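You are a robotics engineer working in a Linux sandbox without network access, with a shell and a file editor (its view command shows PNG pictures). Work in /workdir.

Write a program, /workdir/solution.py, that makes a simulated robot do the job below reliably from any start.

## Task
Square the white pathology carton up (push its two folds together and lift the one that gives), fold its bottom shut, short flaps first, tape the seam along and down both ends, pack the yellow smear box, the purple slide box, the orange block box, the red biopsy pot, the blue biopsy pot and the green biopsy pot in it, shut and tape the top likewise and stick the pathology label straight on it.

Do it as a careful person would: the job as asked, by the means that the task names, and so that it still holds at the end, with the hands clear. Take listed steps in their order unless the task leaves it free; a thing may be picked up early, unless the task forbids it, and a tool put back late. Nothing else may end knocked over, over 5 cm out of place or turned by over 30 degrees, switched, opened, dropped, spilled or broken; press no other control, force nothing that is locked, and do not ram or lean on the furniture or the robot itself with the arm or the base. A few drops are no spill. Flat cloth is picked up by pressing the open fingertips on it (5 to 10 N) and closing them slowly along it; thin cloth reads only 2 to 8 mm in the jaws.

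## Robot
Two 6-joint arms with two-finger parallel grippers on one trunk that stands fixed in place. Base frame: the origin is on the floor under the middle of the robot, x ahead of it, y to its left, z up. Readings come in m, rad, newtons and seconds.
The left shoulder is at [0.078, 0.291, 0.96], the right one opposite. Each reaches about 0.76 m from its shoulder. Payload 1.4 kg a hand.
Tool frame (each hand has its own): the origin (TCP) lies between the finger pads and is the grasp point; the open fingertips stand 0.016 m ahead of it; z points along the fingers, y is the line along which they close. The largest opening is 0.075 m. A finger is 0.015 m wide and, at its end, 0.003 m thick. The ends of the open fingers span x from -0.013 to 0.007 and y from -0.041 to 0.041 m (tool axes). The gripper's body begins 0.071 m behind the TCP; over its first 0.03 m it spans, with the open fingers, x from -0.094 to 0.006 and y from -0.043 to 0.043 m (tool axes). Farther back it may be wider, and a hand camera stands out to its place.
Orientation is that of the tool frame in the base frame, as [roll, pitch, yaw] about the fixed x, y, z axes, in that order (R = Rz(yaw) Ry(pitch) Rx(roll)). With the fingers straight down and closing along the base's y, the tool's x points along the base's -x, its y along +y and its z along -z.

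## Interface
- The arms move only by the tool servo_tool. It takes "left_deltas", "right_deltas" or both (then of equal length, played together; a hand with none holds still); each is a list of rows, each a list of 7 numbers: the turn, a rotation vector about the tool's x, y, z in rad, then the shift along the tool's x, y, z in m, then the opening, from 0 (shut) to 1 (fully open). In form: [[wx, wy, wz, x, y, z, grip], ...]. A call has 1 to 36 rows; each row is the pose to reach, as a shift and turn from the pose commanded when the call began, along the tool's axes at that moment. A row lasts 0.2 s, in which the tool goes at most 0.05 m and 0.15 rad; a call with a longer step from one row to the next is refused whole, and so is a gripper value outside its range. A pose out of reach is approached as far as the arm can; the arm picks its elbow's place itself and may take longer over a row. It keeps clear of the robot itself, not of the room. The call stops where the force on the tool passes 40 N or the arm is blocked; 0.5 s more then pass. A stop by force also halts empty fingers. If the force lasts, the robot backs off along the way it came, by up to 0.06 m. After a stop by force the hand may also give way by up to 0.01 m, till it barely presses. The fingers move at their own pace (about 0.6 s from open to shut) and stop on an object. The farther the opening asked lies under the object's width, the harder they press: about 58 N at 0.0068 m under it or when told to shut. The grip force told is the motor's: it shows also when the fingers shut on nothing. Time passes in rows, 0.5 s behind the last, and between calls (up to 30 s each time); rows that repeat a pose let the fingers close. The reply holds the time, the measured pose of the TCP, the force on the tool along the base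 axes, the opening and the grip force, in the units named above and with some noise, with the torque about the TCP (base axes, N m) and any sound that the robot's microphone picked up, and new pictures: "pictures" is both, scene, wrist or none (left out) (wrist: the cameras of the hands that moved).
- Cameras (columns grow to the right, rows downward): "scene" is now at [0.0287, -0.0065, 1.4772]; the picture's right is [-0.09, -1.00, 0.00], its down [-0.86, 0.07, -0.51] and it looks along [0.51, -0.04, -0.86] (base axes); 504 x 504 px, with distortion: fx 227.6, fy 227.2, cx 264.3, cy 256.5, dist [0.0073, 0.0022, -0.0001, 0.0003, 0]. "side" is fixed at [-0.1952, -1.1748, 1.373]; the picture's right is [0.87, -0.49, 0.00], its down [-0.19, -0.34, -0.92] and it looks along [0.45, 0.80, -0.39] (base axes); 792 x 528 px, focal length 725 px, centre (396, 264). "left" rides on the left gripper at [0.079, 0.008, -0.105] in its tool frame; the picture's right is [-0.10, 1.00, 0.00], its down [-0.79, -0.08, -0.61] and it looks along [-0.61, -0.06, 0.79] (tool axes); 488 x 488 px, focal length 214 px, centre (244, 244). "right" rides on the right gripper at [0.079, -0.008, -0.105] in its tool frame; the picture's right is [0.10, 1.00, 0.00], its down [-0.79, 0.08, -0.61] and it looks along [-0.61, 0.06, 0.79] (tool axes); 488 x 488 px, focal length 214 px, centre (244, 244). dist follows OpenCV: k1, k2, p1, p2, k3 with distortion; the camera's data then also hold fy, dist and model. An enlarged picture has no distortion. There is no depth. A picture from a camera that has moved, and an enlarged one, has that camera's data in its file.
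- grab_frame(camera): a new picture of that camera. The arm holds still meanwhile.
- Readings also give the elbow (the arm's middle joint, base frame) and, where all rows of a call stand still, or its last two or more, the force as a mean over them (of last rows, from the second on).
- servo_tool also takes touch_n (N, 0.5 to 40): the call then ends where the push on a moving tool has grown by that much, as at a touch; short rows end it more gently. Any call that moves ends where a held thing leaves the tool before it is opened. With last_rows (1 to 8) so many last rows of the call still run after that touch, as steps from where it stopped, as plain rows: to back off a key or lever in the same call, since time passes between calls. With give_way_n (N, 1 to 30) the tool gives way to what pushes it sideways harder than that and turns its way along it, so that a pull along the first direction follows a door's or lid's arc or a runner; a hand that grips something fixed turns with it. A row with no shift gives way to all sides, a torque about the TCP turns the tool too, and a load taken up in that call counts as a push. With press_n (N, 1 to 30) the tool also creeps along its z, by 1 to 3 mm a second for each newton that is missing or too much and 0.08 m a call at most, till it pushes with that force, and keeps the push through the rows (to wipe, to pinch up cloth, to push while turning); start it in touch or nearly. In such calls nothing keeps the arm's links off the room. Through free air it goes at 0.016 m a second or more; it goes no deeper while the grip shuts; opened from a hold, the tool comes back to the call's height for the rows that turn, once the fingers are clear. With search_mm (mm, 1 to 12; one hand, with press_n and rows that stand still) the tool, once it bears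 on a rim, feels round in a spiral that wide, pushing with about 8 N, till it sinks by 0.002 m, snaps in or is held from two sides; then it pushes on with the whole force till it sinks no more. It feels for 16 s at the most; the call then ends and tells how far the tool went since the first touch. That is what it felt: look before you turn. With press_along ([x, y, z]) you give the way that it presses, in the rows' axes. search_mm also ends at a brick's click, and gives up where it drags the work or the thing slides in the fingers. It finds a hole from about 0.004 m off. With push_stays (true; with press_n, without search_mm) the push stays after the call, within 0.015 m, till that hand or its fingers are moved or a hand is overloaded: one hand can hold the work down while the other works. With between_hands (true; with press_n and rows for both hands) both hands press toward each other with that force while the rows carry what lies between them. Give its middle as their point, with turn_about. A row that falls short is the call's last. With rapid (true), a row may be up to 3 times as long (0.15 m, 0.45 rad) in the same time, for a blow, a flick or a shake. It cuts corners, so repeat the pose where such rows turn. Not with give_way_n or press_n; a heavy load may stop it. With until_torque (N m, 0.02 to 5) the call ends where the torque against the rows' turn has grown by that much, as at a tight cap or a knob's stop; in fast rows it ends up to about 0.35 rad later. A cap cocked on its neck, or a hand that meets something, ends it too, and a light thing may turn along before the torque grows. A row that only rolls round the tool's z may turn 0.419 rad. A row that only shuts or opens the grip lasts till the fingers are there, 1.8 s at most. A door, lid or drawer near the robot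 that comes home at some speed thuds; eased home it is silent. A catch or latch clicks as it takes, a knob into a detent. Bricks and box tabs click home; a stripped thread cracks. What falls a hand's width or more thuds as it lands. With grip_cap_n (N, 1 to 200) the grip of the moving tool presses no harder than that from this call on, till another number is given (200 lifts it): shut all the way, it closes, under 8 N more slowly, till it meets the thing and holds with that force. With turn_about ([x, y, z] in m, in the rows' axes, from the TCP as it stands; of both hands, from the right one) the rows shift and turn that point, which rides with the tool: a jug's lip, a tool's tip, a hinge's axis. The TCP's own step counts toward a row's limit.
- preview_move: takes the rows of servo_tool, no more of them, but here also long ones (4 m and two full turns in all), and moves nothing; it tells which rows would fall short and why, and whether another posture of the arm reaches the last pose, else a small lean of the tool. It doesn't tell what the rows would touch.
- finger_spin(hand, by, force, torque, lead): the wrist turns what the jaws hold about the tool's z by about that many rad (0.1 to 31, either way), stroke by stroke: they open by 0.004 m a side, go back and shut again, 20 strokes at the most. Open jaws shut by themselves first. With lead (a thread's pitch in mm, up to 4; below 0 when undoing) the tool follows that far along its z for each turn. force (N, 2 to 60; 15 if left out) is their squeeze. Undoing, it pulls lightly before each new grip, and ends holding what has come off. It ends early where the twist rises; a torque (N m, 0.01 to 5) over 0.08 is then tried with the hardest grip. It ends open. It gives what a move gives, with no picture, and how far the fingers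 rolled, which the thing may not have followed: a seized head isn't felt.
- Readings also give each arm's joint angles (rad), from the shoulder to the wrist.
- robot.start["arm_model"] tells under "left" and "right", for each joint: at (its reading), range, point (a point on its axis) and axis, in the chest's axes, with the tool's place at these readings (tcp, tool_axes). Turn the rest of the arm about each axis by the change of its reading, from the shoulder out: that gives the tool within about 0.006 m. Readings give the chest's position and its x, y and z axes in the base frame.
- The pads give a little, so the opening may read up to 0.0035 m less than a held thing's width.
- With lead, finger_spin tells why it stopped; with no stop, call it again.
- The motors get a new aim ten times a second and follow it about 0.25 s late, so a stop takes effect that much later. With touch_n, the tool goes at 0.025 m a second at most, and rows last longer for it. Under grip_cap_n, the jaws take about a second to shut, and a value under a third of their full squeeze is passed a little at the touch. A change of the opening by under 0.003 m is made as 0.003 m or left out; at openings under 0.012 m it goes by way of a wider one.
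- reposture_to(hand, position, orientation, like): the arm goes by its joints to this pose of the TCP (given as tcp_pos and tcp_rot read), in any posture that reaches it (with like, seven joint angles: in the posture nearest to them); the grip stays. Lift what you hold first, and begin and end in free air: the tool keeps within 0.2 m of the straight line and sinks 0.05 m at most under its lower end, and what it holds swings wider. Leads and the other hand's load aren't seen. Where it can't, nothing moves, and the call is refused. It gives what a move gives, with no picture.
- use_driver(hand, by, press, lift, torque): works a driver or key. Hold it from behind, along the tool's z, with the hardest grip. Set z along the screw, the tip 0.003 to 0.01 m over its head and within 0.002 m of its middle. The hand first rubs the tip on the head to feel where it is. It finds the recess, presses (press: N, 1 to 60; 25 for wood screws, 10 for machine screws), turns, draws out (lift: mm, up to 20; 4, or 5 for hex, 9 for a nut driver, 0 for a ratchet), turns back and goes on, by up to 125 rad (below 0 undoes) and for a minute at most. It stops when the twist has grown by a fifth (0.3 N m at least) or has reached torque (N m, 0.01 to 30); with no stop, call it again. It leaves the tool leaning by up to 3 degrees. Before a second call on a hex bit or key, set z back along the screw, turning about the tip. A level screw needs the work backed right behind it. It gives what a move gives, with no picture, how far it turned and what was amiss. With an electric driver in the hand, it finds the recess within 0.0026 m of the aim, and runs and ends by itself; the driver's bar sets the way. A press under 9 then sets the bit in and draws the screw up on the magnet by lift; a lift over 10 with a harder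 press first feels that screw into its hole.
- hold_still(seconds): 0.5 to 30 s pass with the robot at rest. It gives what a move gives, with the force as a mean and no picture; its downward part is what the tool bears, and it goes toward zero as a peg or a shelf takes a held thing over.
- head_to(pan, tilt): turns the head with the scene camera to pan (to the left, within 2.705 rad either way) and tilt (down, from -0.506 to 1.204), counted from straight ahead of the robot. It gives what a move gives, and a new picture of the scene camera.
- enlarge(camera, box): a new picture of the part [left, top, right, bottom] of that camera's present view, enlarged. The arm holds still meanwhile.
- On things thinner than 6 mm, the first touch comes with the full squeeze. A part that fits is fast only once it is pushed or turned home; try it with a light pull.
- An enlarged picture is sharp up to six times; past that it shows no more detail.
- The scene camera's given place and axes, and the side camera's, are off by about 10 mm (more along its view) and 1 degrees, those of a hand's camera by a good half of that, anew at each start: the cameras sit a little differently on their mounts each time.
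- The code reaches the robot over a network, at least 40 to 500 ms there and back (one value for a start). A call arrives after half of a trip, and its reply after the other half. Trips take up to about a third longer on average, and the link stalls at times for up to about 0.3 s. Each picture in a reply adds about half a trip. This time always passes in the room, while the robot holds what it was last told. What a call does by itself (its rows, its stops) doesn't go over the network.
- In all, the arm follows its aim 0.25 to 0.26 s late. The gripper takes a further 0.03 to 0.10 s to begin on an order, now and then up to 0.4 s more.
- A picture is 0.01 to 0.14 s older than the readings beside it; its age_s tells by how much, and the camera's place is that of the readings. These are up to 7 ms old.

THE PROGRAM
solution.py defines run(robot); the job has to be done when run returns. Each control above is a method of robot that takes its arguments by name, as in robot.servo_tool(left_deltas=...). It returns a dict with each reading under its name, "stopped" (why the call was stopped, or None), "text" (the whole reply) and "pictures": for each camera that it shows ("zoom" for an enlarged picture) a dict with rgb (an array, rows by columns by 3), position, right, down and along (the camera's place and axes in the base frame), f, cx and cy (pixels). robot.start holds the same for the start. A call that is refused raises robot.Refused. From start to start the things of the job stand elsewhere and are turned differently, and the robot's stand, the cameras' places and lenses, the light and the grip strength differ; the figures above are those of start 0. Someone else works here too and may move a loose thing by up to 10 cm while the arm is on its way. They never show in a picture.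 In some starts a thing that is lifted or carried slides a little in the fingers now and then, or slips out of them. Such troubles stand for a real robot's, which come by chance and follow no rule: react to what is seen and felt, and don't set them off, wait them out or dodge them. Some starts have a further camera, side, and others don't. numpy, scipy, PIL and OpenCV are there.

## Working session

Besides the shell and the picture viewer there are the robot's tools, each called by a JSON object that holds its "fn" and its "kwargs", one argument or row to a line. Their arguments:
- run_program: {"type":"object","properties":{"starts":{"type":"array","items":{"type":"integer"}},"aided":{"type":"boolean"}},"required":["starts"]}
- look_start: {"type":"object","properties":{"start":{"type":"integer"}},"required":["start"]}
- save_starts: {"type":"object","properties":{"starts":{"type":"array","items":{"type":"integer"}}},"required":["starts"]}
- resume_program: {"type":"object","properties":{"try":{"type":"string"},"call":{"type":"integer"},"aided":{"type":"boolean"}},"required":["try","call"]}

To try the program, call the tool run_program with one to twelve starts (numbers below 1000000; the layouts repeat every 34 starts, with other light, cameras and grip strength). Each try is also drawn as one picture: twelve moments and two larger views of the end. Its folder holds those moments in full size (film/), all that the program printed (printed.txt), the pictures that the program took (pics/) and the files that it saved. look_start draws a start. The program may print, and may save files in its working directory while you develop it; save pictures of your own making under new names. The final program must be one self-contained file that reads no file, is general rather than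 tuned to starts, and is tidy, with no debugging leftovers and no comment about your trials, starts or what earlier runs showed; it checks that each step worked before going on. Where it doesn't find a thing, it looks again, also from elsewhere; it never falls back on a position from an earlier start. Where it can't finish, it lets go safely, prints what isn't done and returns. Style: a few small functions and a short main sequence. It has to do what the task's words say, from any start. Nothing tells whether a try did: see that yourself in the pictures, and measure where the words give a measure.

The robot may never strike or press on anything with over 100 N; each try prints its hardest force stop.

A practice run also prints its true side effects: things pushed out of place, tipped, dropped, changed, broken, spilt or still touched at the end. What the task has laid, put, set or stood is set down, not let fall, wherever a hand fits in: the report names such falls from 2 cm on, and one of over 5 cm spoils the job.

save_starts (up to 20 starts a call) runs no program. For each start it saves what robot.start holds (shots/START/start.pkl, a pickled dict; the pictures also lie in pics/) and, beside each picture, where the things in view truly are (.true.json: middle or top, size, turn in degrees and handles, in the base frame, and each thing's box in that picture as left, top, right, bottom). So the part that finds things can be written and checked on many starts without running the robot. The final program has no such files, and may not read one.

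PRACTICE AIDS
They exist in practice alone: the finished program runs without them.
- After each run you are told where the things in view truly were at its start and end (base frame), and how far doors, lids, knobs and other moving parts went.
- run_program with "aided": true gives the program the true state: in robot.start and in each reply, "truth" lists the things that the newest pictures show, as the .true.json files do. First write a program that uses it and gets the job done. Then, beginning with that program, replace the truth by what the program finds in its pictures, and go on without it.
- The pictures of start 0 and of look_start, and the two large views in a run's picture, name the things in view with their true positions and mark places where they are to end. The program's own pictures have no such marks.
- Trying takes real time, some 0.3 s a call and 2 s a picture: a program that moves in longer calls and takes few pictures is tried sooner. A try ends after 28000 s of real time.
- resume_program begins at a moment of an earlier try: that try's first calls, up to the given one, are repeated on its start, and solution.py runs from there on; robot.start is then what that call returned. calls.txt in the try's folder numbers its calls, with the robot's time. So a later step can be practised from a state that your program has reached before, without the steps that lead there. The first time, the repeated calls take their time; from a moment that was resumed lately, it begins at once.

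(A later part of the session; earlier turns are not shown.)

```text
pack has not worked: stopped in row 2 (left hand): the force on the tool passed its limit at 77 N (the readings are from after the stop); the commanded pose is now the measured one.
pack has not worked: the green biopsy pot is not in the carton.
pack has not worked: max() iterable argument is empty.
pack has not worked: max() iterable argument is empty.
pack has not worked: max() iterable argument is empty.
pack has not worked: max() iterable argument is empty.
pack has not worked: max() iterable argument is empty.
pack has not worked: max() iterable argument is empty.
Stopped: max() iterable argument is empty. Not done: packing, shutting and taping the top, labelling

start 1018: the program ran to its end; ended at 1659 s after 1024 calls; force stops 0; side effects: none; picture: runs/124_start1018/film.png
truly, at the start (base frame, m): white pathology carton middle [0.412, 0.128, 0.742], turned -106.0 degrees; yellow smear box middle [0.392, 0.362, 0.755], turned 6.0 degrees; white pathology carton inside top [0.369, 0.14, 0.818], turned -106.0 degrees; purple slide box middle [0.38, 0.531, 0.759], turned 7.0 degrees; orange block box middle [0.386, 0.446, 0.761], turned 0.0 degrees; red biopsy pot middle [0.474, 0.538, 0.765], turned 4.0 degrees; blue biopsy pot middle [0.481, 0.453, 0.765], turned 4.0 degrees; green biopsy pot middle [0.487, 0.368, 0.765], turned 4.0 degrees; white pathology carton back bottom flap middle [0.286, 0.008, 0.751], turned to 0.0 degrees (shut 90.0, open 0.0); white pathology carton right bottom flap middle [0.28, -0.027, 0.744], turned to -0.0 degrees (shut 90.0, open 0.0); white pathology carton back wall middle [0.371, -0.016, 0.751], turned to 178.0 degrees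 (shut 90.0, open 0.0); white pathology carton front bottom flap middle [0.327, 0.152, 0.742], turned to 0.0 degrees (shut 90.0, open 0.0); white pathology carton left bottom flap middle [0.34, 0.185, 0.748], turned to 0.0 degrees (shut 90.0, open 0.0); specimen tray middle [0.426, 0.449, 0.746], turned 4.0 degrees; white pathology carton left wall middle [0.422, 0.162, 0.748], turned to 2.0 degrees (shut 90.0, open 0.0); white pathology carton back top flap middle [0.456, -0.041, 0.751], turned to 0.0 degrees (shut 90.0, open 0.0)
truly, at the end (base frame, m): white pathology carton middle [0.487, -0.146, 0.866], turned -20.0 degrees; yellow smear box middle [0.392, 0.362, 0.755], turned 6.0 degrees; white pathology carton inside top [0.512, -0.074, 0.911], turned -20.0 degrees; purple slide box middle [0.38, 0.531, 0.759], turned 7.0 degrees; orange block box middle [0.386, 0.446, 0.761], turned 0.0 degrees; red biopsy pot middle [0.474, 0.538, 0.765], turned 4.0 degrees; blue biopsy pot middle [0.481, 0.453, 0.765], turned 4.0 degrees; green biopsy pot middle [0.487, 0.368, 0.765], turned 4.0 degrees; pathology label middle [0.399, -0.418, 0.815], turned -82.0 degrees; label feeder middle [0.425, -0.414, 0.777], turned -82.0 degrees; specimen tray middle [0.426, 0.449, 0.746], turned 4.0 degrees
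truly, parts that move: white pathology carton back bottom flap turns from 90 (shut) to 0 (open) degrees: 0 at the start, -0.6 to 21.7 on the way, 4.6 at the end; white pathology carton right bottom flap turns from 90 (shut) to 0 (open) degrees: -0 at the start, -33.4 to 2.7 on the way, -4.1 at the end; white pathology carton back wall turns from 90 (shut) to 0 (open) degrees: 178 at the start, 45 to 178 on the way, 97.4 at the end; white pathology carton front bottom flap turns from 90 (shut) to 0 (open) degrees: 0 at the start, -3.5 to 5.5 on the way, -1.3 at the end; white pathology carton left bottom flap turns from 90 (shut) to 0 (open) degrees: 0 at the start, -8.9 to 2.5 on the way, 1.4 at the end; white pathology carton left wall turns from 90 (shut) to 0 (open) degrees: 2 at the start, 2 to 135 on the way, 82.6 at the end; white pathology carton back top flap turns from 90 (shut) to 0 (open) degrees: 0 at the start, 0 to 3.4 on the way, 3.1 at the end; white pathology carton front top flap turns from 90 (shut) to 0 (open) degrees: 0 at the start, -8.2 to 1.1 on the way, -7.1 at the end
fold_short_flaps has not worked: the short flaps do not stay down.
fold_short_flaps has not worked: the short flaps do not stay down.
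fold_long_flaps has not worked: the long flaps do not stay down.
fold_long_flaps has not worked: the long flaps do not stay down.
fold_long_flaps has not worked: the long flaps do not stay down.
fold_long_flaps has not worked: the long flaps do not stay down.
fold_long_flaps has not worked: the long flaps do not stay down.
fold_long_flaps has not worked: the long flaps do not stay down.
fold_long_flaps has not worked: the long flaps do not stay down.
fold_long_flaps has not worked: the long flaps do not stay down.
Stopped: the long flaps do not stay down. Not done: shutting and taping the bottom, packing, shutting and taping the top, labelling

start 1019: the program ran to its end; ended at 1945 s after 1163 calls; force stops 0; side effects: none; picture: runs/124_start1019/film.png
truly, at the start (base frame, m): yellow smear box middle [0.452, 0.49, 0.755], turned -91.0 degrees; white pathology carton inside top [0.503, 0.097, 0.818], turned -123.0 degrees; purple slide box middle [0.622, 0.482, 0.759], turned -90.0 degrees; orange block box middle [0.537, 0.486, 0.761], turned -97.0 degrees; red biopsy pot middle [0.617, 0.387, 0.765], turned -93.0 degrees; blue biopsy pot middle [0.533, 0.391, 0.765], turned -93.0 degrees; green biopsy pot middle [0.448, 0.395, 0.765], turned -93.0 degrees; pathology label middle [0.469, -0.428, 0.815], turned -120.0 degrees; white pathology carton right bottom flap middle [0.367, -0.035, 0.744], turned to -0.0 degrees (shut 90.0, open 0.0); white pathology carton back bottom flap middle [0.383, -0.004, 0.751], turned to 0.0 degrees (shut 90.0, open 0.0); white pathology carton right wall middle [0.438, -0.082, 0.744], turned to 2.0 degrees (shut 90.0, open 0.0); white pathology carton back wall middle [0.458, -0.053, 0.751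], turned to 178.0 degrees (shut 90.0, open 0.0); white pathology carton front bottom flap middle [0.466, 0.121, 0.742], turned to 0.0 degrees (shut 90.0, open 0.0); white pathology carton right top flap middle [0.509, -0.129, 0.744], turned to -0.0 degrees (shut 90.0, open 0.0); white pathology carton back top flap middle [0.532, -0.101, 0.751], turned to 0.0 degrees (shut 90.0, open 0.0); white pathology carton left bottom flap middle [0.488, 0.149, 0.748], turned to 0.0 degrees (shut 90.0, open 0.0)
truly, at the end (base frame, m): white pathology carton middle [0.437, 0.019, 0.792], turned 92.0 degrees; yellow smear box middle [0.475, 0.025, 0.756], turned -88.0 degrees; white pathology carton inside top [0.514, 0.021, 0.748], turned 92.0 degrees; purple slide box middle [0.539, 0.019, 0.76], turned -86.0 degrees; orange block box middle [0.484, 0.097, 0.764], turned -89.0 degrees; red biopsy pot middle [0.544, 0.088, 0.768], turned -14.0 degrees; blue biopsy pot middle [0.545, -0.041, 0.768], turned -115.0 degrees; green biopsy pot middle [0.485, -0.044, 0.768], turned -120.0 degrees; pathology label middle [0.481, 0.019, 0.845], turned 3.0 degrees; label feeder middle [0.492, -0.441, 0.777], turned -120.0 degrees; specimen tray middle [0.535, 0.446, 0.746], turned -93.0 degrees
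truly, parts that move: white pathology carton right bottom flap turns from 90 (shut) to 0 (open) degrees: -0 at the start, -0 to 141.8 on the way, 89.7 at the end; white pathology carton back bottom flap turns from 90 (shut) to 0 (open) degrees: 0 at the start, -14.2 to 90.3 on the way, 90 at the end; white pathology carton right wall turns from 90 (shut) to 0 (open) degrees: 2 at the start, 2 to 135 on the way, 89 at the end; white pathology carton back wall turns from 90 (shut) to 0 (open) degrees: 178 at the start, 45 to 178 on the way, 91 at the end; white pathology carton front bottom flap turns from 90 (shut) to 0 (open) degrees: 0 at the start, -0.9 to 90.3 on the way, 90 at the end; white pathology carton right top flap turns from 90 (shut) to 0 (open) degrees: -0 at the start, -2.6 to 130 on the way, 89.9 at the end; white pathology carton back top flap turns from 90 (shut) to 0 (open) degrees: 0 at the start, -0.8 to 90.3 on the way, 90.2 at the end; white pathology carton left bottom flap turns from 90 (shut) to 0 (open) degrees: 0 at the start, 0 to 148.2 on the way, 89.7 at the end
tape has not worked: the tape gun is not in the hand.
Done.

start 1020: the program ran to its end; ended at 1350 s after 936 calls; force stops 0; side effects: lab carton is still touched; picture: runs/124_start1020/film.png
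truly, at the start (base frame, m): white pathology carton middle [0.516, 0.008, 0.742], turned -83.0 degrees; yellow smear box middle [0.5, 0.395, 0.755], turned -170.0 degrees; white pathology carton inside top [0.472, 0.003, 0.818], turned -83.0 degrees; purple slide box middle [0.525, 0.227, 0.759], turned -169.0 degrees; orange block box middle [0.513, 0.311, 0.761], turned -175.0 degrees; red biopsy pot middle [0.431, 0.213, 0.765], turned -172.0 degrees; blue biopsy pot middle [0.419, 0.297, 0.765], turned -172.0 degrees; green biopsy pot middle [0.406, 0.381, 0.765], turned -172.0 degrees; pathology label middle [0.476, -0.505, 0.815], turned -110.0 degrees; white pathology carton left bottom flap middle [0.428, 0.033, 0.748], turned to 0.0 degrees (shut 90.0, open 0.0); white pathology carton front bottom flap middle [0.428, -0.002, 0.742], turned to 0.0 degrees (shut 90.0, open 0.0); white pathology carton back bottom flap middle [0.445, -0.151, 0.751], turned to 0.0 degrees (shut 90.0, open 0.0); white pathology carton right bottom flap middle [0.453, -0.185, 0.744], turned to -0.0 degrees (shut 90.0, open 0.0); white pathology carton left wall middle [0.512, 0.043, 0.748], turned to 2.0 degrees (shut 90.0, open 0.0); white pathology carton back wall middle [0.533, -0.141, 0.751], turned to 178.0 degrees (shut 90.0, open 0.0); white pathology carton right wall middle [0.537, -0.176, 0.744], turned to 2.0 degrees (shut 90.0, open 0.0)
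truly, at the end (base frame, m): white pathology carton middle [0.218, -0.031, 0.826], turned -70.0 degrees; yellow smear box middle [0.5, 0.395, 0.755], turned -170.0 degrees; white pathology carton inside top [0.267, -0.003, 0.895], turned -70.0 degrees; purple slide box middle [0.525, 0.227, 0.759], turned -169.0 degrees; orange block box middle [0.513, 0.311, 0.761], turned -175.0 degrees; red biopsy pot middle [0.431, 0.213, 0.765], turned -172.0 degrees; blue biopsy pot middle [0.419, 0.297, 0.765], turned -172.0 degrees; green biopsy pot middle [0.406, 0.381, 0.765], turned -172.0 degrees; pathology label middle [0.476, -0.505, 0.815], turned -110.0 degrees; label feeder middle [0.5, -0.514, 0.777], turned -110.0 degrees; specimen tray middle [0.473, 0.305, 0.746], turned -172.0 degrees
truly, parts that move: white pathology carton left bottom flap turns from 90 (shut) to 0 (open) degrees: 0 at the start, 0 to 0 on the way, 0 at the end; white pathology carton front bottom flap turns from 90 (shut) to 0 (open) degrees: 0 at the start, 0 to 0 on the way, 0 at the end; white pathology carton back bottom flap turns from 90 (shut) to 0 (open) degrees: 0 at the start, -13.1 to 1.3 on the way, 0.4 at the end; white pathology carton right bottom flap turns from 90 (shut) to 0 (open) degrees: -0 at the start, -0 to -0 on the way, -0 at the end; white pathology carton left wall turns from 90 (shut) to 0 (open) degrees: 2 at the start, 2 to 135 on the way, 88.9 at the end; white pathology carton back wall turns from 90 (shut) to 0 (open) degrees: 178 at the start, 45 to 178 on the way, 91.1 at the end; white pathology carton right wall turns from 90 (shut) to 0 (open) degrees: 2 at the start, 2 to 135 on the way, 88.9 at the end; white pathology carton left top flap turns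 from 90 (shut) to 0 (open) degrees: 0 at the start, 0 to 0 on the way, 0 at the end
stand_up has not worked: the carton has not turned over.
stand_up has not worked: the carton has not turned over.
stand_up has not worked: the carton has not turned over.
stand_up has not worked: the carton has not turned over.
stand_up has not worked: the carton has not turned over.
stand_up has not worked: the carton has not turned over.
stand_up has not worked: the carton has not turned over.
stand_up has not worked: the carton has not turned over.
Stopped: the carton has not turned over. Not done: squaring the carton up, shutting and taping the bottom, packing, shutting and taping the top, labelling

start 1021: the program ran to its end; ended at 2022 s after 1182 calls; force stops 0; side effects: none; picture: runs/124_start1021/film.png
truly, at the start (base frame, m): white pathology carton middle [0.445, 0.088, 0.742], turned -6.0 degrees; yellow smear box middle [0.59, 0.422, 0.755], turned 119.0 degrees; white pathology carton inside top [0.44, 0.043, 0.818], turned -6.0 degrees; purple slide box middle [0.438, 0.346, 0.759], turned 120.0 degrees; orange block box middle [0.514, 0.384, 0.761], turned 113.0 degrees; red biopsy pot middle [0.396, 0.43, 0.765], turned 117.0 degrees; blue biopsy pot middle [0.472, 0.468, 0.765], turned 117.0 degrees; green biopsy pot middle [0.548, 0.506, 0.765], turned 117.0 degrees; pathology label middle [0.49, -0.444, 0.815], turned -85.0 degrees; white pathology carton left bottom flap middle [0.401, 0.007, 0.748], turned to 0.0 degrees (shut 90.0, open 0.0); white pathology carton left wall middle [0.41, 0.091, 0.748], turned to 2.0 degrees (shut 90.0, open 0.0); white pathology carton front bottom flap middle [0.436, -0.001, 0.742],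 turned to 0.0 degrees (shut 90.0, open 0.0); white pathology carton left top flap middle [0.418, 0.176, 0.748], turned to 0.0 degrees (shut 90.0, open 0.0); white pathology carton front top flap middle [0.454, 0.176, 0.742], turned to 0.0 degrees (shut 90.0, open 0.0); specimen tray middle [0.496, 0.419, 0.746], turned 117.0 degrees; white pathology carton back bottom flap middle [0.585, -0.016, 0.751], turned to 0.0 degrees (shut 90.0, open 0.0)
truly, at the end (base frame, m): white pathology carton middle [0.437, 0.017, 0.792], turned 90.0 degrees; yellow smear box middle [0.475, 0.013, 0.756], turned -89.0 degrees; white pathology carton inside top [0.514, 0.017, 0.748], turned 90.0 degrees; purple slide box middle [0.55, 0.016, 0.762], turned -92.0 degrees; orange block box middle [0.478, 0.09, 0.764], turned -89.0 degrees; red biopsy pot middle [0.55, 0.08, 0.768], turned -102.0 degrees; blue biopsy pot middle [0.548, -0.047, 0.768], turned 91.0 degrees; green biopsy pot middle [0.475, -0.05, 0.768], turned -55.0 degrees; pathology label middle [0.484, 0.011, 0.846], turned 0.0 degrees; label feeder middle [0.516, -0.442, 0.777], turned -85.0 degrees; specimen tray middle [0.496, 0.419, 0.746], turned 117.0 degrees
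truly, parts that move: white pathology carton left bottom flap turns from 90 (shut) to 0 (open) degrees: 0 at the start, 0 to 148.9 on the way, 89.7 at the end; white pathology carton left wall turns from 90 (shut) to 0 (open) degrees: 2 at the start, 2 to 135 on the way, 89.8 at the end; white pathology carton front bottom flap turns from 90 (shut) to 0 (open) degrees: 0 at the start, -1.3 to 90.3 on the way, 90 at the end; white pathology carton left top flap turns from 90 (shut) to 0 (open) degrees: 0 at the start, -2.2 to 130 on the way, 89.9 at the end; white pathology carton front top flap turns from 90 (shut) to 0 (open) degrees: 0 at the start, -7.6 to 90.3 on the way, 90.2 at the end; white pathology carton back bottom flap turns from 90 (shut) to 0 (open) degrees: 0 at the start, -24.4 to 90.3 on the way, 90 at the end; white pathology carton back top flap turns from 90 (shut) to 0 (open) degrees: 0 at the start, 0 to 90.3 on the way, 90.2 at the end; white pathology carton right top flap turns from 90 (shut) to 0 (open) degrees: -0 at the start, -1.5 to 130 on the way, 89.9 at the end
fold_long_flaps has not worked: the long flaps do not stay down.
pack has not worked: stopped in row 6 (left hand): the held thing left the tool; the commanded pose is now the measured one.
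fold_long_flaps has not worked: the long flaps do not stay down.
Done.

start 1022: the program ran to its end; ended at 2111 s after 1095 calls; force stops 0; side effects: none; picture: runs/124_start1022/film.png
truly, at the start (base frame, m): white pathology carton middle [0.47, 0.022, 0.742], turned -79.0 degrees; yellow smear box middle [0.437, 0.246, 0.755], turned 28.0 degrees; white pathology carton inside top [0.426, 0.013, 0.818], turned -79.0 degrees; purple slide box middle [0.362, 0.398, 0.759], turned 29.0 degrees; orange block box middle [0.399, 0.322, 0.761], turned 22.0 degrees; red biopsy pot middle [0.447, 0.44, 0.765], turned 26.0 degrees; blue biopsy pot middle [0.484, 0.364, 0.765], turned 26.0 degrees; green biopsy pot middle [0.522, 0.288, 0.765], turned 26.0 degrees; pathology label middle [0.455, -0.513, 0.815], turned -99.0 degrees; white pathology carton left bottom flap middle [0.379, 0.04, 0.748], turned to 0.0 degrees (shut 90.0, open 0.0); white pathology carton front bottom flap middle [0.383, 0.004, 0.742], turned to 0.0 degrees (shut 90.0, open 0.0); white pathology carton back bottom flap middle [0.412, -0.143, 0.751], turned to 0.0 degrees (shut 90.0, open 0.0); white pathology carton left wall middle [0.463, 0.056, 0.748], turned to 2.0 degrees (shut 90.0, open 0.0); white pathology carton right bottom flap middle [0.423, -0.176, 0.744], turned to -0.0 degrees (shut 90.0, open 0.0); white pathology carton back wall middle [0.499, -0.125, 0.751], turned to 178.0 degrees (shut 90.0, open 0.0); white pathology carton left top flap middle [0.546, 0.073, 0.748], turned to 0.0 degrees (shut 90.0, open 0.0)
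truly, at the end (base frame, m): white pathology carton middle [0.435, 0.014, 0.792], turned 90.0 degrees; yellow smear box middle [0.471, 0.018, 0.756], turned 91.0 degrees; white pathology carton inside top [0.512, 0.014, 0.748], turned 90.0 degrees; purple slide box middle [0.545, 0.012, 0.762], turned 92.0 degrees; orange block box middle [0.479, 0.09, 0.764], turned 91.0 degrees; red biopsy pot middle [0.546, 0.079, 0.768], turned 176.0 degrees; blue biopsy pot middle [0.54, -0.049, 0.768], turned 4.0 degrees; green biopsy pot middle [0.478, -0.05, 0.768], turned 12.0 degrees; pathology label middle [0.479, 0.01, 0.845], turned 0.0 degrees; label feeder middle [0.48, -0.517, 0.777], turned -99.0 degrees; specimen tray middle [0.435, 0.341, 0.746], turned 26.0 degrees; red tape gun middle [0.478, -0.336, 0.769], turned 14.0 degrees
truly, parts that move: white pathology carton left bottom flap turns from 90 (shut) to 0 (open) degrees: 0 at the start, 0 to 147 on the way, 89.7 at the end; white pathology carton front bottom flap turns from 90 (shut) to 0 (open) degrees: 0 at the start, 0 to 90.3 on the way, 90 at the end; white pathology carton back bottom flap turns from 90 (shut) to 0 (open) degrees: 0 at the start, -24.1 to 90.3 on the way, 90 at the end; white pathology carton left wall turns from 90 (shut) to 0 (open) degrees: 2 at the start, 2 to 135 on the way, 89.9 at the end; white pathology carton right bottom flap turns from 90 (shut) to 0 (open) degrees: -0 at the start, -0 to 146.9 on the way, 89.7 at the end; white pathology carton back wall turns from 90 (shut) to 0 (open) degrees: 178 at the start, 45 to 178 on the way, 90.1 at the end; white pathology carton left top flap turns from 90 (shut) to 0 (open) degrees: 0 at the start, -2 to 130 on the way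, 89.9 at the end; white pathology carton front top flap turns from 90 (shut) to 0 (open) degrees: 0 at the start, -12.6 to 90.3 on the way, 90.2 at the end
pack has not worked: stopped in row 7 (left hand): the held thing left the tool; the commanded pose is now the measured one.
Done.

start 1023: the program ran to its end; ended at 1905 s after 1071 calls; force stops 0; side effects: none; picture: runs/124_start1023/film.png
truly, at the start (base frame, m): white pathology carton middle [0.448, 0.057, 0.742], turned -98.0 degrees; yellow smear box middle [0.36, 0.284, 0.755], turned -15.0 degrees; white pathology carton inside top [0.404, 0.064, 0.818], turned -98.0 degrees; purple slide box middle [0.41, 0.447, 0.759], turned -14.0 degrees; orange block box middle [0.385, 0.366, 0.761], turned -21.0 degrees; red biopsy pot middle [0.5, 0.419, 0.765], turned -17.0 degrees; blue biopsy pot middle [0.476, 0.338, 0.765], turned -17.0 degrees; green biopsy pot middle [0.451, 0.257, 0.765], turned -17.0 degrees; pathology label middle [0.495, -0.456, 0.815], turned -106.0 degrees; white pathology carton back bottom flap middle [0.338, -0.078, 0.751], turned to 0.0 degrees (shut 90.0, open 0.0); white pathology carton front bottom flap middle [0.36, 0.07, 0.742], turned to 0.0 degrees (shut 90.0, open 0.0); white pathology carton left bottom flap middle [0.369, 0.104, 0.748], turned to 0.0 degrees (shut 90.0, open 0.0); white pathology carton right bottom flap middle [0.337, -0.113, 0.744], turned to -0.0 degrees (shut 90.0, open 0.0); specimen tray middle [0.423, 0.354, 0.746], turned -17.0 degrees; white pathology carton back wall middle [0.426, -0.091, 0.751], turned to 178.0 degrees (shut 90.0, open 0.0); white pathology carton left wall middle [0.453, 0.092, 0.748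], turned to 2.0 degrees (shut 90.0, open 0.0)
truly, at the end (base frame, m): white pathology carton middle [0.438, 0.021, 0.792], turned 90.0 degrees; yellow smear box middle [0.474, 0.017, 0.756], turned 91.0 degrees; white pathology carton inside top [0.514, 0.02, 0.748], turned 90.0 degrees; purple slide box middle [0.547, 0.018, 0.762], turned 89.0 degrees; orange block box middle [0.485, 0.089, 0.764], turned 92.0 degrees; red biopsy pot middle [0.55, 0.084, 0.768], turned 134.0 degrees; blue biopsy pot middle [0.545, -0.046, 0.768], turned -11.0 degrees; green biopsy pot middle [0.48, -0.046, 0.768], turned -26.0 degrees; pathology label middle [0.482, 0.016, 0.846], turned -1.0 degrees; label feeder middle [0.52, -0.464, 0.777], turned -106.0 degrees; specimen tray middle [0.423, 0.354, 0.746], turned -17.0 degrees; red tape gun middle [0.468, -0.279, 0.769], turned 3.0 degrees
truly, parts that move: white pathology carton back bottom flap turns from 90 (shut) to 0 (open) degrees: 0 at the start, -15.3 to 90.3 on the way, 90 at the end; white pathology carton front bottom flap turns from 90 (shut) to 0 (open) degrees: 0 at the start, 0 to 90.3 on the way, 90 at the end; white pathology carton left bottom flap turns from 90 (shut) to 0 (open) degrees: 0 at the start, 0 to 147.2 on the way, 89.7 at the end; white pathology carton right bottom flap turns from 90 (shut) to 0 (open) degrees: -0 at the start, -0 to 142.3 on the way, 89.7 at the end; white pathology carton back wall turns from 90 (shut) to 0 (open) degrees: 178 at the start, 45 to 178 on the way, 91.1 at the end; white pathology carton left wall turns from 90 (shut) to 0 (open) degrees: 2 at the start, 2 to 135 on the way, 88.9 at the end; white pathology carton right wall turns from 90 (shut) to 0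 (open) degrees: 2 at the start, 2 to 135 on the way, 88.9 at the end; white pathology carton left top flap turns from 90 (shut) to 0 (open) degrees: 0 at the start, -3.4 to 130 on the way, 89.9 at the end
Done.
```

```bash
cd /workdir && cp solution.py safe_124.py && rm -rf old_src20 && cp -r src old_src20 && ls runs | tail -14 && ls runs/124_start1015 && cat src/c_job.py
```

```text
123_start20
123_start25
124_start1012
124_start1013
124_start1014
124_start1015
124_start1016
124_start1017
124_start1018
124_start1019
124_start1020
124_start1021
124_start1022
124_start1023
calls.txt
film
film.png
pics
printed.txt
solution.py


# ---------------------------------------------------------------- the carton

TIP = np.array([-0.0035, 0, 0.016])
FOLDING, CLOSING = Pose((0.425, 0), 20, 0), Pose((0.488, -0.025), 62, 0)
TAPING, LABELLING = Pose((0.486, -0.04), 57, 0), Pose((0.49, 0), 10, 0)


def approach(bot, find, poses, close_up=lambda: None, known=None):
    """Bring hands to the poses (p, R, grip) that belong to a thing, and look again from there until it stays where it is."""
    thing, before = known or find(), None
    for _ in range(5):
        for h, pose in poses(thing).items():
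            bot.travel(h, *pose[:3])
        if before is not None and thing.off(before) < 0.025:
            bot.settle(*poses(thing), tries=3)
            return thing
        before, thing = thing, close_up() or find()
    raise Trouble('a thing does not stay in its place')


def put_down(bot, h, p, R, grip):
    """Set what a hand holds down, with the tool at this pose, and let go of it."""
    arm = bot.arm[h]
    arm.tip = np.zeros(3)
    bot.travel(h, p + 0.035 * Z, R, speed=0.15)
    bot.settle(h)
    bot.go(h, p + 0.003 * Z, speed=0.05)
    arm.drop()
    bot.move({h: [(p,), (p, R)]}, rest=0)
    bot.release(h, grip)
    bot.go(h, p + 0.06 * Z)


def withdraw(bot):
    """Lift what is held, stop pressing, let go, put the held things back (but for the label) and bring the hands aside."""
    for h, arm in sorted(bot.arm.items(), key=lambda item: -item[1].weight):
        arm.restart()
        if not arm.holds(arm.span):
            arm.drop()
        if not len(arm.cargo):
            bot.release(h, arm.grip or min(1, arm.width / 0.075 + 0.25))
        for step in [0.035 * Z] * 4 if arm.weight else [0.004 * Z - 0.02 * arm.R[:, 2]] * 3:
            with contextlib.suppress(NoWay):
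                bot.go(h, arm.goal + step, speed=0.08, rest=0)
    bot.park()
    for h, arm in bot.arm.items():
        if arm.weight:
            put_down(bot, h, *arm.source, min(1, (arm.span + 0.025) / 0.075))
    bot.park()


def slide_flat(bot, scene):
    """Press on the flat carton with both hands and slide it to where they can get at its folds."""
    needs = np.vstack([patch(0.1, 0.16), grid([-0.03, 0.015], [0.198, -0.208], [0])])
    goal = scene.spot(Pose((0.42, 0), 5, TABLE), needs, 30, 16)

    def pressing(flat, share=0, z=None, force=0):
        swing, z = np.clip(goal.angle - flat.angle, -45, 45), z or 0.05 + 0.15 * sind(scene.gape)
        halfway, line = (Pose(flat.top + t * (goal.top - flat.top), swing * (t - 0.5), TABLE) for t in (share / 2, share))
        pitches = {s: np.interp(halfway.at(0, 0.1 * s, 0)[0], [0.28, 0.38, 0.52, 0.62], [-10, 25, 25, 40]) for _, s in ENDS}
        return {h: (line.at(0, 0.1 * s, z), lean(line.U, -s * line.V, pitches[s], 20), 0, -force * Z) for h, s in ENDS}

    for _ in range(5):
        flat = scene.find_flat()
        if scene.gape > 20 or flat.off(goal) < 0.035 and np.diff(scene.lack(np.array([goal.values, flat.values]), needs)) < 0.006:
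            return
        bot.use(TIP)
        flat = approach(bot, scene.find_flat, pressing, known=flat)
        beyond = 1 + 0.005 / flat.off(goal)
        bot.both([pressing(flat, 0, 0.009), pressing(flat, 0, 0.009, 6)], speed=0.04)
        bot.both([pressing(flat, share, 0.009, 6) for share in (0.3, 0.7, beyond)], speed=0.05)
        bot.both([pressing(flat, beyond, 0.009), pressing(flat, beyond)], speed=0.08)
        scene.expect_box(Pose(goal.top, flat.angle + np.clip(goal.angle - flat.angle, -45, 45), TABLE))


def swung(flat, a):
    """How far the right fold has moved when the carton is a degrees open."""
    return 0.15 * ((1 - cosd(a)) * flat.V + sind(a) * Z)


def diagonal(a):
    return np.hypot(0.22 + 0.15 * cosd(a), 0.15 * sind(a))


def touch_folds(bot, scene, height):
    """Set the left fingertips on the table against one fold, and a right fingertip against the other, so high over the table."""
    left, right = bot.arm['left'], bot.arm['right']

    def at_folds(flat, z=0.05):
        frames = {tilt: turn(np.radians(tilt) * flat.U) @ lean(flat.U, flat.V, 20) for tilt in (-38, -32, -26, 16)}
        tilt = max((-38, -32, -26), key=lambda tilt: bot.leeway('left', [(flat.at(0, 0.197, 0.003), frames[tilt])], 0, ['carton']) - tilt / 2500)
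        return {'left': (flat.at(0, 0.197, z + 0.003), frames[tilt], 0), 'right': (flat.at(0, -0.198, z) + swung(flat, scene.gape), frames[16], 1)}

    left.tip, right.tip = np.array([0.002, -0.003, 0.016]), np.array([0.002, -0.0375, 0.016])
    flat = approach(bot, scene.find_flat, at_folds)
    bot.both([at_folds(flat, 0.02)])
    bot.settle()
    bot.move({h: [pose, (None, None, None, -3 * Z)] for h, pose in at_folds(flat, 0).items()}, speed=0.03)
    pl, pr = np.r_[left.goal[:2], left.at[2]], np.r_[right.goal[:2], right.at[2] + height]
    for inward in (0.001, 0.005, 0.01, 0.015, 0.021):
        bot.go('right', pr + inward * flat.V, push=NO_PUSH, speed=0.02)
        for _ in range(2):
            if abs(right.at[2] - pr[2]) > 0.001:
                bot.settle('right', within=0, tries=1)
    bot.go('left', pl - 0.004 * flat.V, speed=0.015)
    bot.move({'left': [(None, None, None, -4 * flat.V - 2 * Z)], 'right': [(None, None, None, 4 * flat.V)]}, speed=0.03)
    dev('say', 'touch', np.linalg.norm(right.at - left.at), right.at[2] - pr[2], left.at[2], pr[2], np.degrees(np.arcsin(left.R[:, 2] @ flat.V)), flat.values, scene.gape)
    return flat


def lift_fold(bot, flat, gape, most):
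    """Push the two folds together and lift the right one, with less force as the carton gives. Tells where that fold lay."""
    left, right = bot.arm['left'], bot.arm['right']
    start, excess = right.at - swung(flat, gape), np.linalg.norm(right.at - left.at) - diagonal(gape)
    most = min(most, 0.15 / right.softness(flat.V))
    steps = [(gape + min(0.7 * force, 11), force) for force in np.linspace(8, most, 6)] + [(a, most) for a in (16, 22, 29, 37, 46, 55) if a > gape + 12]

    def gives(a, force):
        p = start + swung(flat, a) - 0.012 * Z * np.clip(a / 45 - 0.2, 0, 1)
        push = force * unit(np.r_[right.at[:2], p[2]] - left.at)
        bot.move({'left': [(None, None, None, push * [1, 1, 0] - 3 * Z)], 'right': [(p, None, None, -push)]}, speed=0.04)
        slip = diagonal(a) + excess - np.linalg.norm(right.at - left.at) - 0.0007 * (force - 4)
        dev('gape', a, force, slip, right.at - start)
        return -0.02 < slip < 0.018

    if abs(excess) < 0.016 and all(gives(a, min(force, 5.6 / sind(a))) for a, force in steps):
        return start
    bot.move({'left': [(None, None, None, -2 * flat.V - 2 * Z)], 'right': [(None, None, None, 2 * flat.V)]})
    bot.move({'left': [(left.at, None, None, NO_PUSH)], 'right': [(start + swung(flat, gape + 4), None, None, flat.V)]}, speed=0.06)
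    bot.move({'left': [(left.goal + 0.01 * flat.V,)], 'right': [(right.goal - 0.02 * flat.V, None, None, NO_PUSH)]}, speed=0.06)
    raise Trouble('the carton does not open')


def square_up(bot, scene):
    """Open the carton and fold it past square, as it springs back."""
    def fold(a, along, down):
        return start + swung(flat, a) - 0.012 * Z, None, None, along * flat.V - down * Z

    slide_flat(bot, scene)
    height, force = ((0.0075, 22), (0.006, 26), (0.009, 26))[bot.tries % 3]
    flat = touch_folds(bot, scene, height)
    scene.pried = True
    start = lift_fold(bot, flat, scene.gape, force)
    angles = [a for a in range(60, 96, 5) if a > scene.gape + 10]
    bot.move({'left': [(None, None, None, -2 * flat.V - 3 * Z)], 'right': [fold(a, max(2, 10 - a / 10), (a - 47) / 6) for a in angles]}, speed=0.06)
    bot.go('right', *fold(98, 0.5, 10))
    dev('square')
    bot.move({'left': [(None, None, None, NO_PUSH), (bot.arm['left'].goal + 0.03 * flat.V + 0.04 * Z,)]})
    scene.expect_box(flat.moved(0, 0.075).raised(LYING))
    try:
        bot.park('left')
        bot.move({'right': [fold(a, 0, 10) for a in range(100, 121, 5)]}, speed=0.06)
        bot.move({'right': [fold(a, 0, 8) for a in range(125, 141, 5)]}, speed=0.06, rest=30)
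        dev('overfolded')
        bot.move({'right': [fold(a, 0, 2) for a in range(140, 84, -5)]}, speed=0.08)
        bot.move({'right': [(fold(a, 0, 0)[0] + way, None, None, NO_PUSH) for a, way in ((85, 0.005 * Z), (75, 0.012 * Z), (85, 0.05 * (Z - flat.V)))]}, speed=0.05)
        bot.park()
        dev('left')
        scene.find_box()
        if abs(scene.skew) > 12:
            raise Trouble('the carton springs back')
    except Trouble:
        scene.gape = 70
        scene.expect_box(flat)
        raise


def overturn(bot, scene, move, goal):
    """Make a move that is to leave the carton at the goal with its open end showing, and see which way up it is then."""
    before = scene.box, scene.flaps
    try:
        move()
        scene.expect_box(goal)
        bot.park()
    except Trouble as trouble:
        dev('retry', trouble)
        with contextlib.suppress(Trouble):
            withdraw(bot)
    if not scene.shows_box(goal, np.zeros(4)):
        scene.shows_box(*before)
        raise Trouble('the carton has not turned over')


def stand_up(bot, scene, rim):
    """Pinch the upper flap at the lying carton's near end, and stand the carton with that end up."""
    box = scene.spot(FOLDING.raised(rim), swing=15)

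    def way(tube, side, pitch, skew, steep):
        def across(U, pitch):
            return frame(sind(pitch) * U - cosd(pitch) * Z, side * np.cross(Z, U))

        def tilted(share, up):
            tall, a = rim - TABLE + 0.068, share * (36 + 8 * steep if rim == UPTURNED else 20)
            p = box.at(0.153 * cosd(a) - tall * sind(a) - 0.0765, 0, TABLE - rim + tall * cosd(a) + 0.153 * sind(a) + up)
            return p, across(box.U, np.interp(share, [0, 1], [40, 38] if steep else [25, 30]))

        R = across(tube.U, pitch)
        p = tube.at(-0.0505, 0, 0) - 0.056 * R[:, 2]
        low, inward = p - 0.044 * cosd(pitch) * Z, 0.4 * side * max(-side * p[1], 0) * np.array([0, 1, 0])
        poses = [(low - 0.04 * tube.U, R), (low, R), (p, R), (p + 0.11 * Z + inward, R), tilted(1, 0.025), tilted(1, -0.005)]
        return [(p, R @ turn([0, np.radians(skew), 0])) for p, R in poses + [tilted(share, -0.005) for share in (0.7, 0.45, 0.2, 0)]]

    def carry():
        scene.find_box()
        holds = [(h, side, pitch, skew, steep) for pitch in (55, 62, 68, 50) for steep in (0, 1) for skew in (0, 20, -20) for h, side in ENDS[::-1]]
        merits = [min(0.008, bot.leeway(h, way(scene.box, *hold), 1, ['carton'])) - k / 5000 for k, (h, *hold) in enumerate(holds)]
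        h, *hold = holds[np.argmax(merits)]
        dev('stand', h, hold, max(merits))
        if max(merits) < -0.5:
            raise NoWay('the carton is out of reach')
        arm = bot.arm[h]
        poses = way(approach(bot, scene.find_box, lambda tube: {h: (*way(tube, *hold)[0], 1)}, known=scene.box), *hold)
        bot.move({h: poses[1:3]}, speed=0.06)
        bot.go(h, grip=0, rest=7, grip_cap_n=20)
        bot.move({h: poses[3:5]}, speed=0.12)
        dev('carried')
        bot.move({h: poses[5:6]}, speed=0.04)
        bot.release(h, 0.4)
        bot.move({h: poses[6:]}, speed=0.06)
        bot.go(h, arm.goal - 0.06 * arm.R[:, 2], grip=0.6)

    bot.use(np.zeros(3))
    overturn(bot, scene, carry, box)


def on_flap(hinge, inward, R, a, force, grip=0, radius=0.057):
    """The fingertip's waypoint for pressing a flap to a degrees from upright."""
    along, out = sind(a) * inward + cosd(a) * Z, sind(a) * Z - cosd(a) * inward
    gap = 0.002 + 0.0095 * abs(R[:, 0] @ out) + 0.003 * abs(R[:, 1] @ out)
    return hinge + radius * along + gap * out, R, grip, -force * out


def plough(bot, scene, h, side):
    """Push a short flap in, with the other hand behind the carton."""
    other = HANDS[h == 'left']

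    def ready(box):
        n = -side * box.V
        R = lean(-n, box.U, 53, 15) if other == 'left' else lean(-n, box.U, np.interp(box.top[2], [UPRIGHT, UPTURNED], [22, 35]), 20) @ yawed(180)
        return {other: (box.at(0, -0.149 * side, -0.04), R, 1),
                h: (box.at(0.012, 0.1865 * side, 0.035), lean(n, box.U, 2.5 * side - 7.5, 25), 0)}

    bot.use(TIP)
    box = approach(bot, scene.find_box, ready)
    U, n, R = box.U, -side * box.V, bot.arm[h].R
    hinge, stop = box.at(0.012, 0.1115 * side, 0), box.at(0, -0.119 * side, -0.04)
    bot.go(other, stop, speed=0.1)
    bot.settle()
    way = [(hinge - 0.045 * n + 0.033 * Z,), (hinge - 0.015 * n + 0.033 * Z, R, 0, 2.5 * n - 3 * Z), (hinge + 0.02 * n + 0.033 * Z,)]
    way += [on_flap(hinge, n, R, 60, 4.5)] + [on_flap(hinge, n, lean(n, U, 0, 20), a, 4.5) for a in (75, 90)]
    bot.move({h: way, other: [(stop, None, 1, -f * n) for f in (0, 2, 2, 1.5, 0.5, 0)]}, speed=0.04)
    dev('ploughed')
    bot.move({h: [on_flap(hinge, n, lean(n, U, 0, 20), a, 0) for a in (70, 50)] + [(hinge + 0.11 * Z - 0.03 * n, lean(n, U, 20, 30))],
              other: [(stop,), (stop,), (stop + 0.04 * n + 0.03 * Z,)]}, speed=0.1)
    scene.expect_flap(LEFT if side > 0 else RIGHT, 45)


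def fold_short_flaps(bot, scene):
    """Plough each short flap in, then fold both far past square, as they spring back."""
    def pressed(box, a, force, up=0):
        pitch = np.interp(a, [110, 135, 160], [38, 32, 19])
        return {h: on_flap(box.at(0.012, 0.1115 * s, up), -s * box.V, lean(-s * box.V, box.U, pitch, 17), a, force, radius=0.06) for h, s in ENDS}

    shift_box(bot, scene, FOLDING, 0.05, 15)
    for (h, side), flap in zip(ENDS[::-1], (RIGHT, LEFT)):
        if scene.flaps[flap] < 25:
            plough(bot, scene, h, side)
    bot.use(TIP)
    box = approach(bot, scene.find_box, lambda box: pressed(box, 30, 0, 0.03))
    bot.both([pressed(box, 45, 0), pressed(box, 70, 4)] + [pressed(box, a, a / 24) for a in (90, 105, 120, 135)], speed=0.05, rest=2)
    dev('overfolded')
    bot.both([pressed(box, a, 0) for a in (110, 90, 75)] + [pressed(box, 75, 0, 0.085)], speed=0.1)
    for flap in (LEFT, RIGHT):
        scene.expect_flap(flap, 85)
    bot.park()
    scene.find_box(LEFT, RIGHT)
    if min(scene.flaps[[LEFT, RIGHT]]) < 65:
        raise Trouble('the short flaps do not stay down')


def pinched(box, side, a, back=0, down=0):
    """The left hand's waypoint for holding a long flap by its left end, folded to a degrees."""
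    along = cosd(a) * Z - side * sind(a) * box.U
    R = turn(np.radians(10) * (a / 84) ** 3 * box.U) @ frame(-cosd(20) * box.V - sind(20) * along, -along)
    return box.at(0.0765 * side, 0.086, 0) + 0.045 * along - back * R[:, 2], R, None, -down * Z


def pinch(bot, scene, h, pose):
    """Close a hand's fingertips on a flap; pose gives the waypoint for a carton and a distance back along the fingers."""
    bot.arm[h].tip = TIP
    box = approach(bot, scene.find_box, lambda box: {h: (*pose(box, 0.06)[:2], 0.5)})
    bot.move({h: [pose(box, 0)]}, speed=0.08)
    bot.go(h, grip=0, rest=6, grip_cap_n=30)
    return box


def let_go(bot, h):
    arm = bot.arm[h]
    bot.release(h, 0.4)
    bot.go(h, arm.goal - 0.06 * arm.R[:, 2])


def shift_box(bot, scene, place, within=0.025, swing=0, avoid=()):
    """Slide the carton to a place: by a long flap, in as many pinches as the hands need, or between the hands once it is taped."""
    def held(box, end, side, pitch, back=0):
        a = max(scene.flaps[FAR if side > 0 else NEAR], 0)
        along, out = cosd(a) * Z - side * sind(a) * box.U, end * box.V
        R = frame(-cosd(pitch) * out - sind(pitch) * along, sind(pitch) * out - cosd(pitch) * along)
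        return box.at(0.0765 * side, (0.045 if pitch > 30 else 0.086) * end, 0) + 0.048 * along - back * R[:, 2], R

    def path(box):
        return [Pose(values, values[2], box.top[2]) for values in np.linspace(box.values, goal.values, 7)]

    def merit(h, *hold):
        poses = [held(scene.box, *hold, 0.06)] + [held(box, *hold) for box in path(scene.box)]
        count = next((k for k, pose in enumerate(poses) if bot.leeway(h, [pose], 0.5, ['carton']) < 0.002), len(poses))
        return count - 1 if count < len(poses) or bot.arm[h].reaches(held(goal, *hold, 0.06)) else count - 1.5

    goal = scene.spot(place.raised(scene.box.top[2]), swing=swing, avoid=avoid)
    for _ in range(5):
        if scene.find_box(FAR, NEAR).off(goal) < within:
            return
        if scene.taped:
            slide_clasped(bot, scene, goal)
            continue
        bot.park()
        bot.use(TIP)
        pitches = (20, 10, 28) if min(scene.flaps[[FAR, NEAR]]) > 25 else (48, 33, 65, 85)
        ways = [(h, end, side * end, pitch) for pitch in pitches for side in (1, -1) for h, end in ENDS]
        count, _, (h, *hold) = max((merit(*way), -k, way) for k, way in enumerate(ways))
        dev('way', count, h, hold)
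        if count < 2:
            break
        stops = path(pinch(bot, scene, h, lambda box, back: held(box, *hold, back)))[1:int(count)]
        bot.move({h: [held(box, *hold) for box in stops]}, speed=0.06, spin=0.35)
        scene.expect_box(stops[-1], 0, scene.flaps)
        let_go(bot, h)
    raise Trouble('the carton cannot be slid to its place')


def press_short_flaps(bot, box):
    """Press both short flaps down with the open right fingers, which go in beyond the middle to miss the near flap's edge."""
    arm, box = bot.arm['right'], box.moved(0, (0, 0.005, -0.005)[bot.tries % 3])
    arm.tip = TIP
    bot.travel('right', box.at(-0.012, 0, 0.1), lean(box.U, box.V, 36), 1)
    bot.go('right', box.at(0.02, 0, 0.035))
    bot.settle('right')
    bot.move({'right': [(box.at(0.02, 0, -0.018),), (box.at(-0.012, 0, -0.018),)]}, speed=0.05)
    dev('peek', 'pressed', box.top, 0.4)
    if arm.at[2] > box.top[2] + 0.004:
        raise Trouble('the short flaps do not go down')


def fold_long_flap(bot, scene, side):
    """Fold a long flap with a pinch; for the first, the right fingers keep the short flaps out of its way."""
    flap = FAR if side > 0 else NEAR
    start, first = max(scene.flaps[flap], 0), max(scene.flaps[[FAR, NEAR]]) < 20
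    bot.park('right')
    box = pinch(bot, scene, 'left', lambda box, back: pinched(box, side, start, back))
    if first:
        press_short_flaps(bot, box)
    with contextlib.suppress(Stopped):
        bot.move({'left': [pinched(box, side, a, 0, 4) for a in np.linspace(start, 45, 4)[1:]]}, speed=0.05, spin=0.4)
    if first:
        bot.move({'right': [(box.at(-0.015, 0, 0.1),), (box.at(-0.06, -0.06, 0.13),)]})
    with contextlib.suppress(Stopped):
        bot.move({'left': [pinched(box, side, a, 0, 6) for a in (60, 72, 84)]}, spin=0.4, rest=40)
    dev('84')
    bot.move({'left': [pinched(box, side, a) for a in (65, 45)]}, spin=0.4)
    let_go(bot, 'left')
    scene.expect_flap(flap, 43)


def fold_long_flaps(bot, scene):
    shift_box(bot, scene, CLOSING, 0.025 + 0.02 * (max(scene.flaps[[FAR, NEAR]]) > 25))
    for side, flap in ((1, FAR), (-1, NEAR)):
        if scene.flaps[flap] < 35:
            fold_long_flap(bot, scene, side)
    bot.park()
    scene.find_box(FAR, NEAR)
    if min(scene.flaps[[FAR, NEAR]]) < 35:
        raise Trouble('the long flaps do not stay down')


def hold_shut(bot, scene):
    """Press both long flaps shut with the open left fingers, one on each."""
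    arm = bot.arm['left']

    def over(box, z, grip=1, force=0, share=1):
        middle = 0.038 * (sind(scene.flaps[NEAR]) - sind(scene.flaps[FAR]))
        return box.at(share * middle, 0.06, z), lean(-box.V, box.U, 38), grip, -force * Z

    arm.tip = TIP
    for _ in range(3):
        box = approach(bot, lambda: scene.find_box(FAR, NEAR), lambda box: {'left': over(box, 0.08)})
        bot.move({'left': [over(box, 0.066)]}, speed=0.04)
        bot.settle('left', within=0.001)
        bot.move({'left': [over(box, 0.04), over(box, 0.025, 0.9, 6, 0.5), over(box, 0.01, 0.7, 18, 0)]}, speed=0.04, rest=3)
        scene.expect_box(box, 0, SHUT)
        dev('held')
        box = scene.find_box(FAR, NEAR)
        if min(scene.flaps[[FAR, NEAR]]) > 75:
            return box
        bot.move({'left': [(None, None, None, NO_PUSH), (arm.goal + 0.1 * Z,)]}, speed=0.06)
        scene.expect_box(box, 0, [43, 88] * 2)
    raise Trouble('the long flaps do not shut')


def clasped(p, angle, share=0, gap=0, force=5):
    """Waypoints for a finger pad of each hand on the carton's two ends; share is how far the hands have turned for carrying it."""
    U, V, _ = yawed(angle).T
    pitches, tilt = 15 + (1 - share) * np.array([25, 42]), 28 + 4 * share
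    return {h: (p + s * (0.113 + gap) * V, frame(cosd(tilt) * (sind(a) * U - cosd(a) * Z) - s * sind(tilt) * V, -cosd(a) * U - sind(a) * Z),
                1, -s * force * V) for (h, s), a in zip(ENDS, pitches)}


def clasp_place(bot, box):
    """The middle between the hands on the shut carton; it lies farther from the edge when they have slipped off before."""
    return box.moved(0.004 * min(bot.tries, 2) - 0.057, 0, -0.015)


def clasp(bot, scene):
    """Take the shut carton between the hands by the near top corners of its ends. Gives the middle between them."""
    bot.park()
    for h, s in ENDS:
        bot.arm[h].tip = np.array([-0.003, s * 0.0375, 0.016])
    box = approach(bot, scene.find_box, lambda box: clasped(box.at(-0.075, 0, -0.002), box.angle, 0, 0.018))
    grip = clasp_place(bot, box)
    bot.both([clasped(grip.top, box.angle, 0, 0.012, 0)], speed=0.06)
    bot.settle()
    carry_clasped(bot, [clasped(grip.top, box.angle, 0, -0.003, 0), clasped(grip.top, box.angle)], 0.03)
    dev('squeezed')
    return grip


def carry_clasped(bot, steps, speed=0.05):
    bot.both(steps, speed=speed)
    dev('say', 'clasp', np.linalg.norm(bot.arm['left'].at - bot.arm['right'].at))
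    if np.linalg.norm(bot.arm['left'].at - bot.arm['right'].at) < 0.2:
        raise Trouble('the carton is not between the hands')


def unclasp(bot, p, angle, share):
    bot.both([clasped(p + up * Z, angle, share * part, gap, 0) for up, part, gap in ((0, 1, 0), (0, 1, 0.02), (0.05, 0.5, 0.03))], speed=0.08)


def tip_over(bot, scene):
    """Lift the carton by its near side, and let it down on its far side."""
    tube = scene.spot(Pose((0.4865, 0), 8, LYING), patch(0.15, 0.113))
    edge, width = tube.moved(-0.1265, 0).raised(TABLE), 0.0765 + (tube.top - clasp_place(bot, tube).top) @ tube.U

    def corner(a):
        return edge.at(0.162 * sind(a) - width * cosd(a), 0, 0.162 * cosd(a) + width * sind(a))

    def carry():
        grip = clasp(bot, scene)
        lift = [clasped(np.r_[(grip.top + (corner(54) - grip.top) * t)[:2], corner(min(54 * t, 40))[2] + 0.012],
                        grip.angle + (edge.angle - grip.angle) * t, t) for t in np.linspace(0, 1, 7)[1:]]
        carry_clasped(bot, lift[:2])
        carry_clasped(bot, lift[2:])
        dev('hanging')
        bot.both([clasped(corner(a), edge.angle, 1) for a in range(54, 91, 9)], speed=0.05)
        dev('tipped')
        unclasp(bot, corner(90), edge.angle, 1)

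    overturn(bot, scene, carry, tube)
    scene.taped = False


def slide_clasped(bot, scene, box):
    grip, goal = clasp(bot, scene), clasp_place(bot, box)
    carry_clasped(bot, [clasped(np.r_[values[:2], goal.top[2]], values[2]) for values in np.linspace(grip.values, goal.values, 6)[1:]])
    dev('turned')
    scene.expect_box(box, 0, SHUT)
    unclasp(bot, goal.top, goal.angle, 0)
    bot.park()


def turn_box(bot, scene):
    """Slide the shut carton round to where the right hand can lay the label along it, clear of the tape gun's own place."""
    shift_box(bot, scene, LABELLING, 0.035, avoid=gun_blocks(scene.home).values())
```

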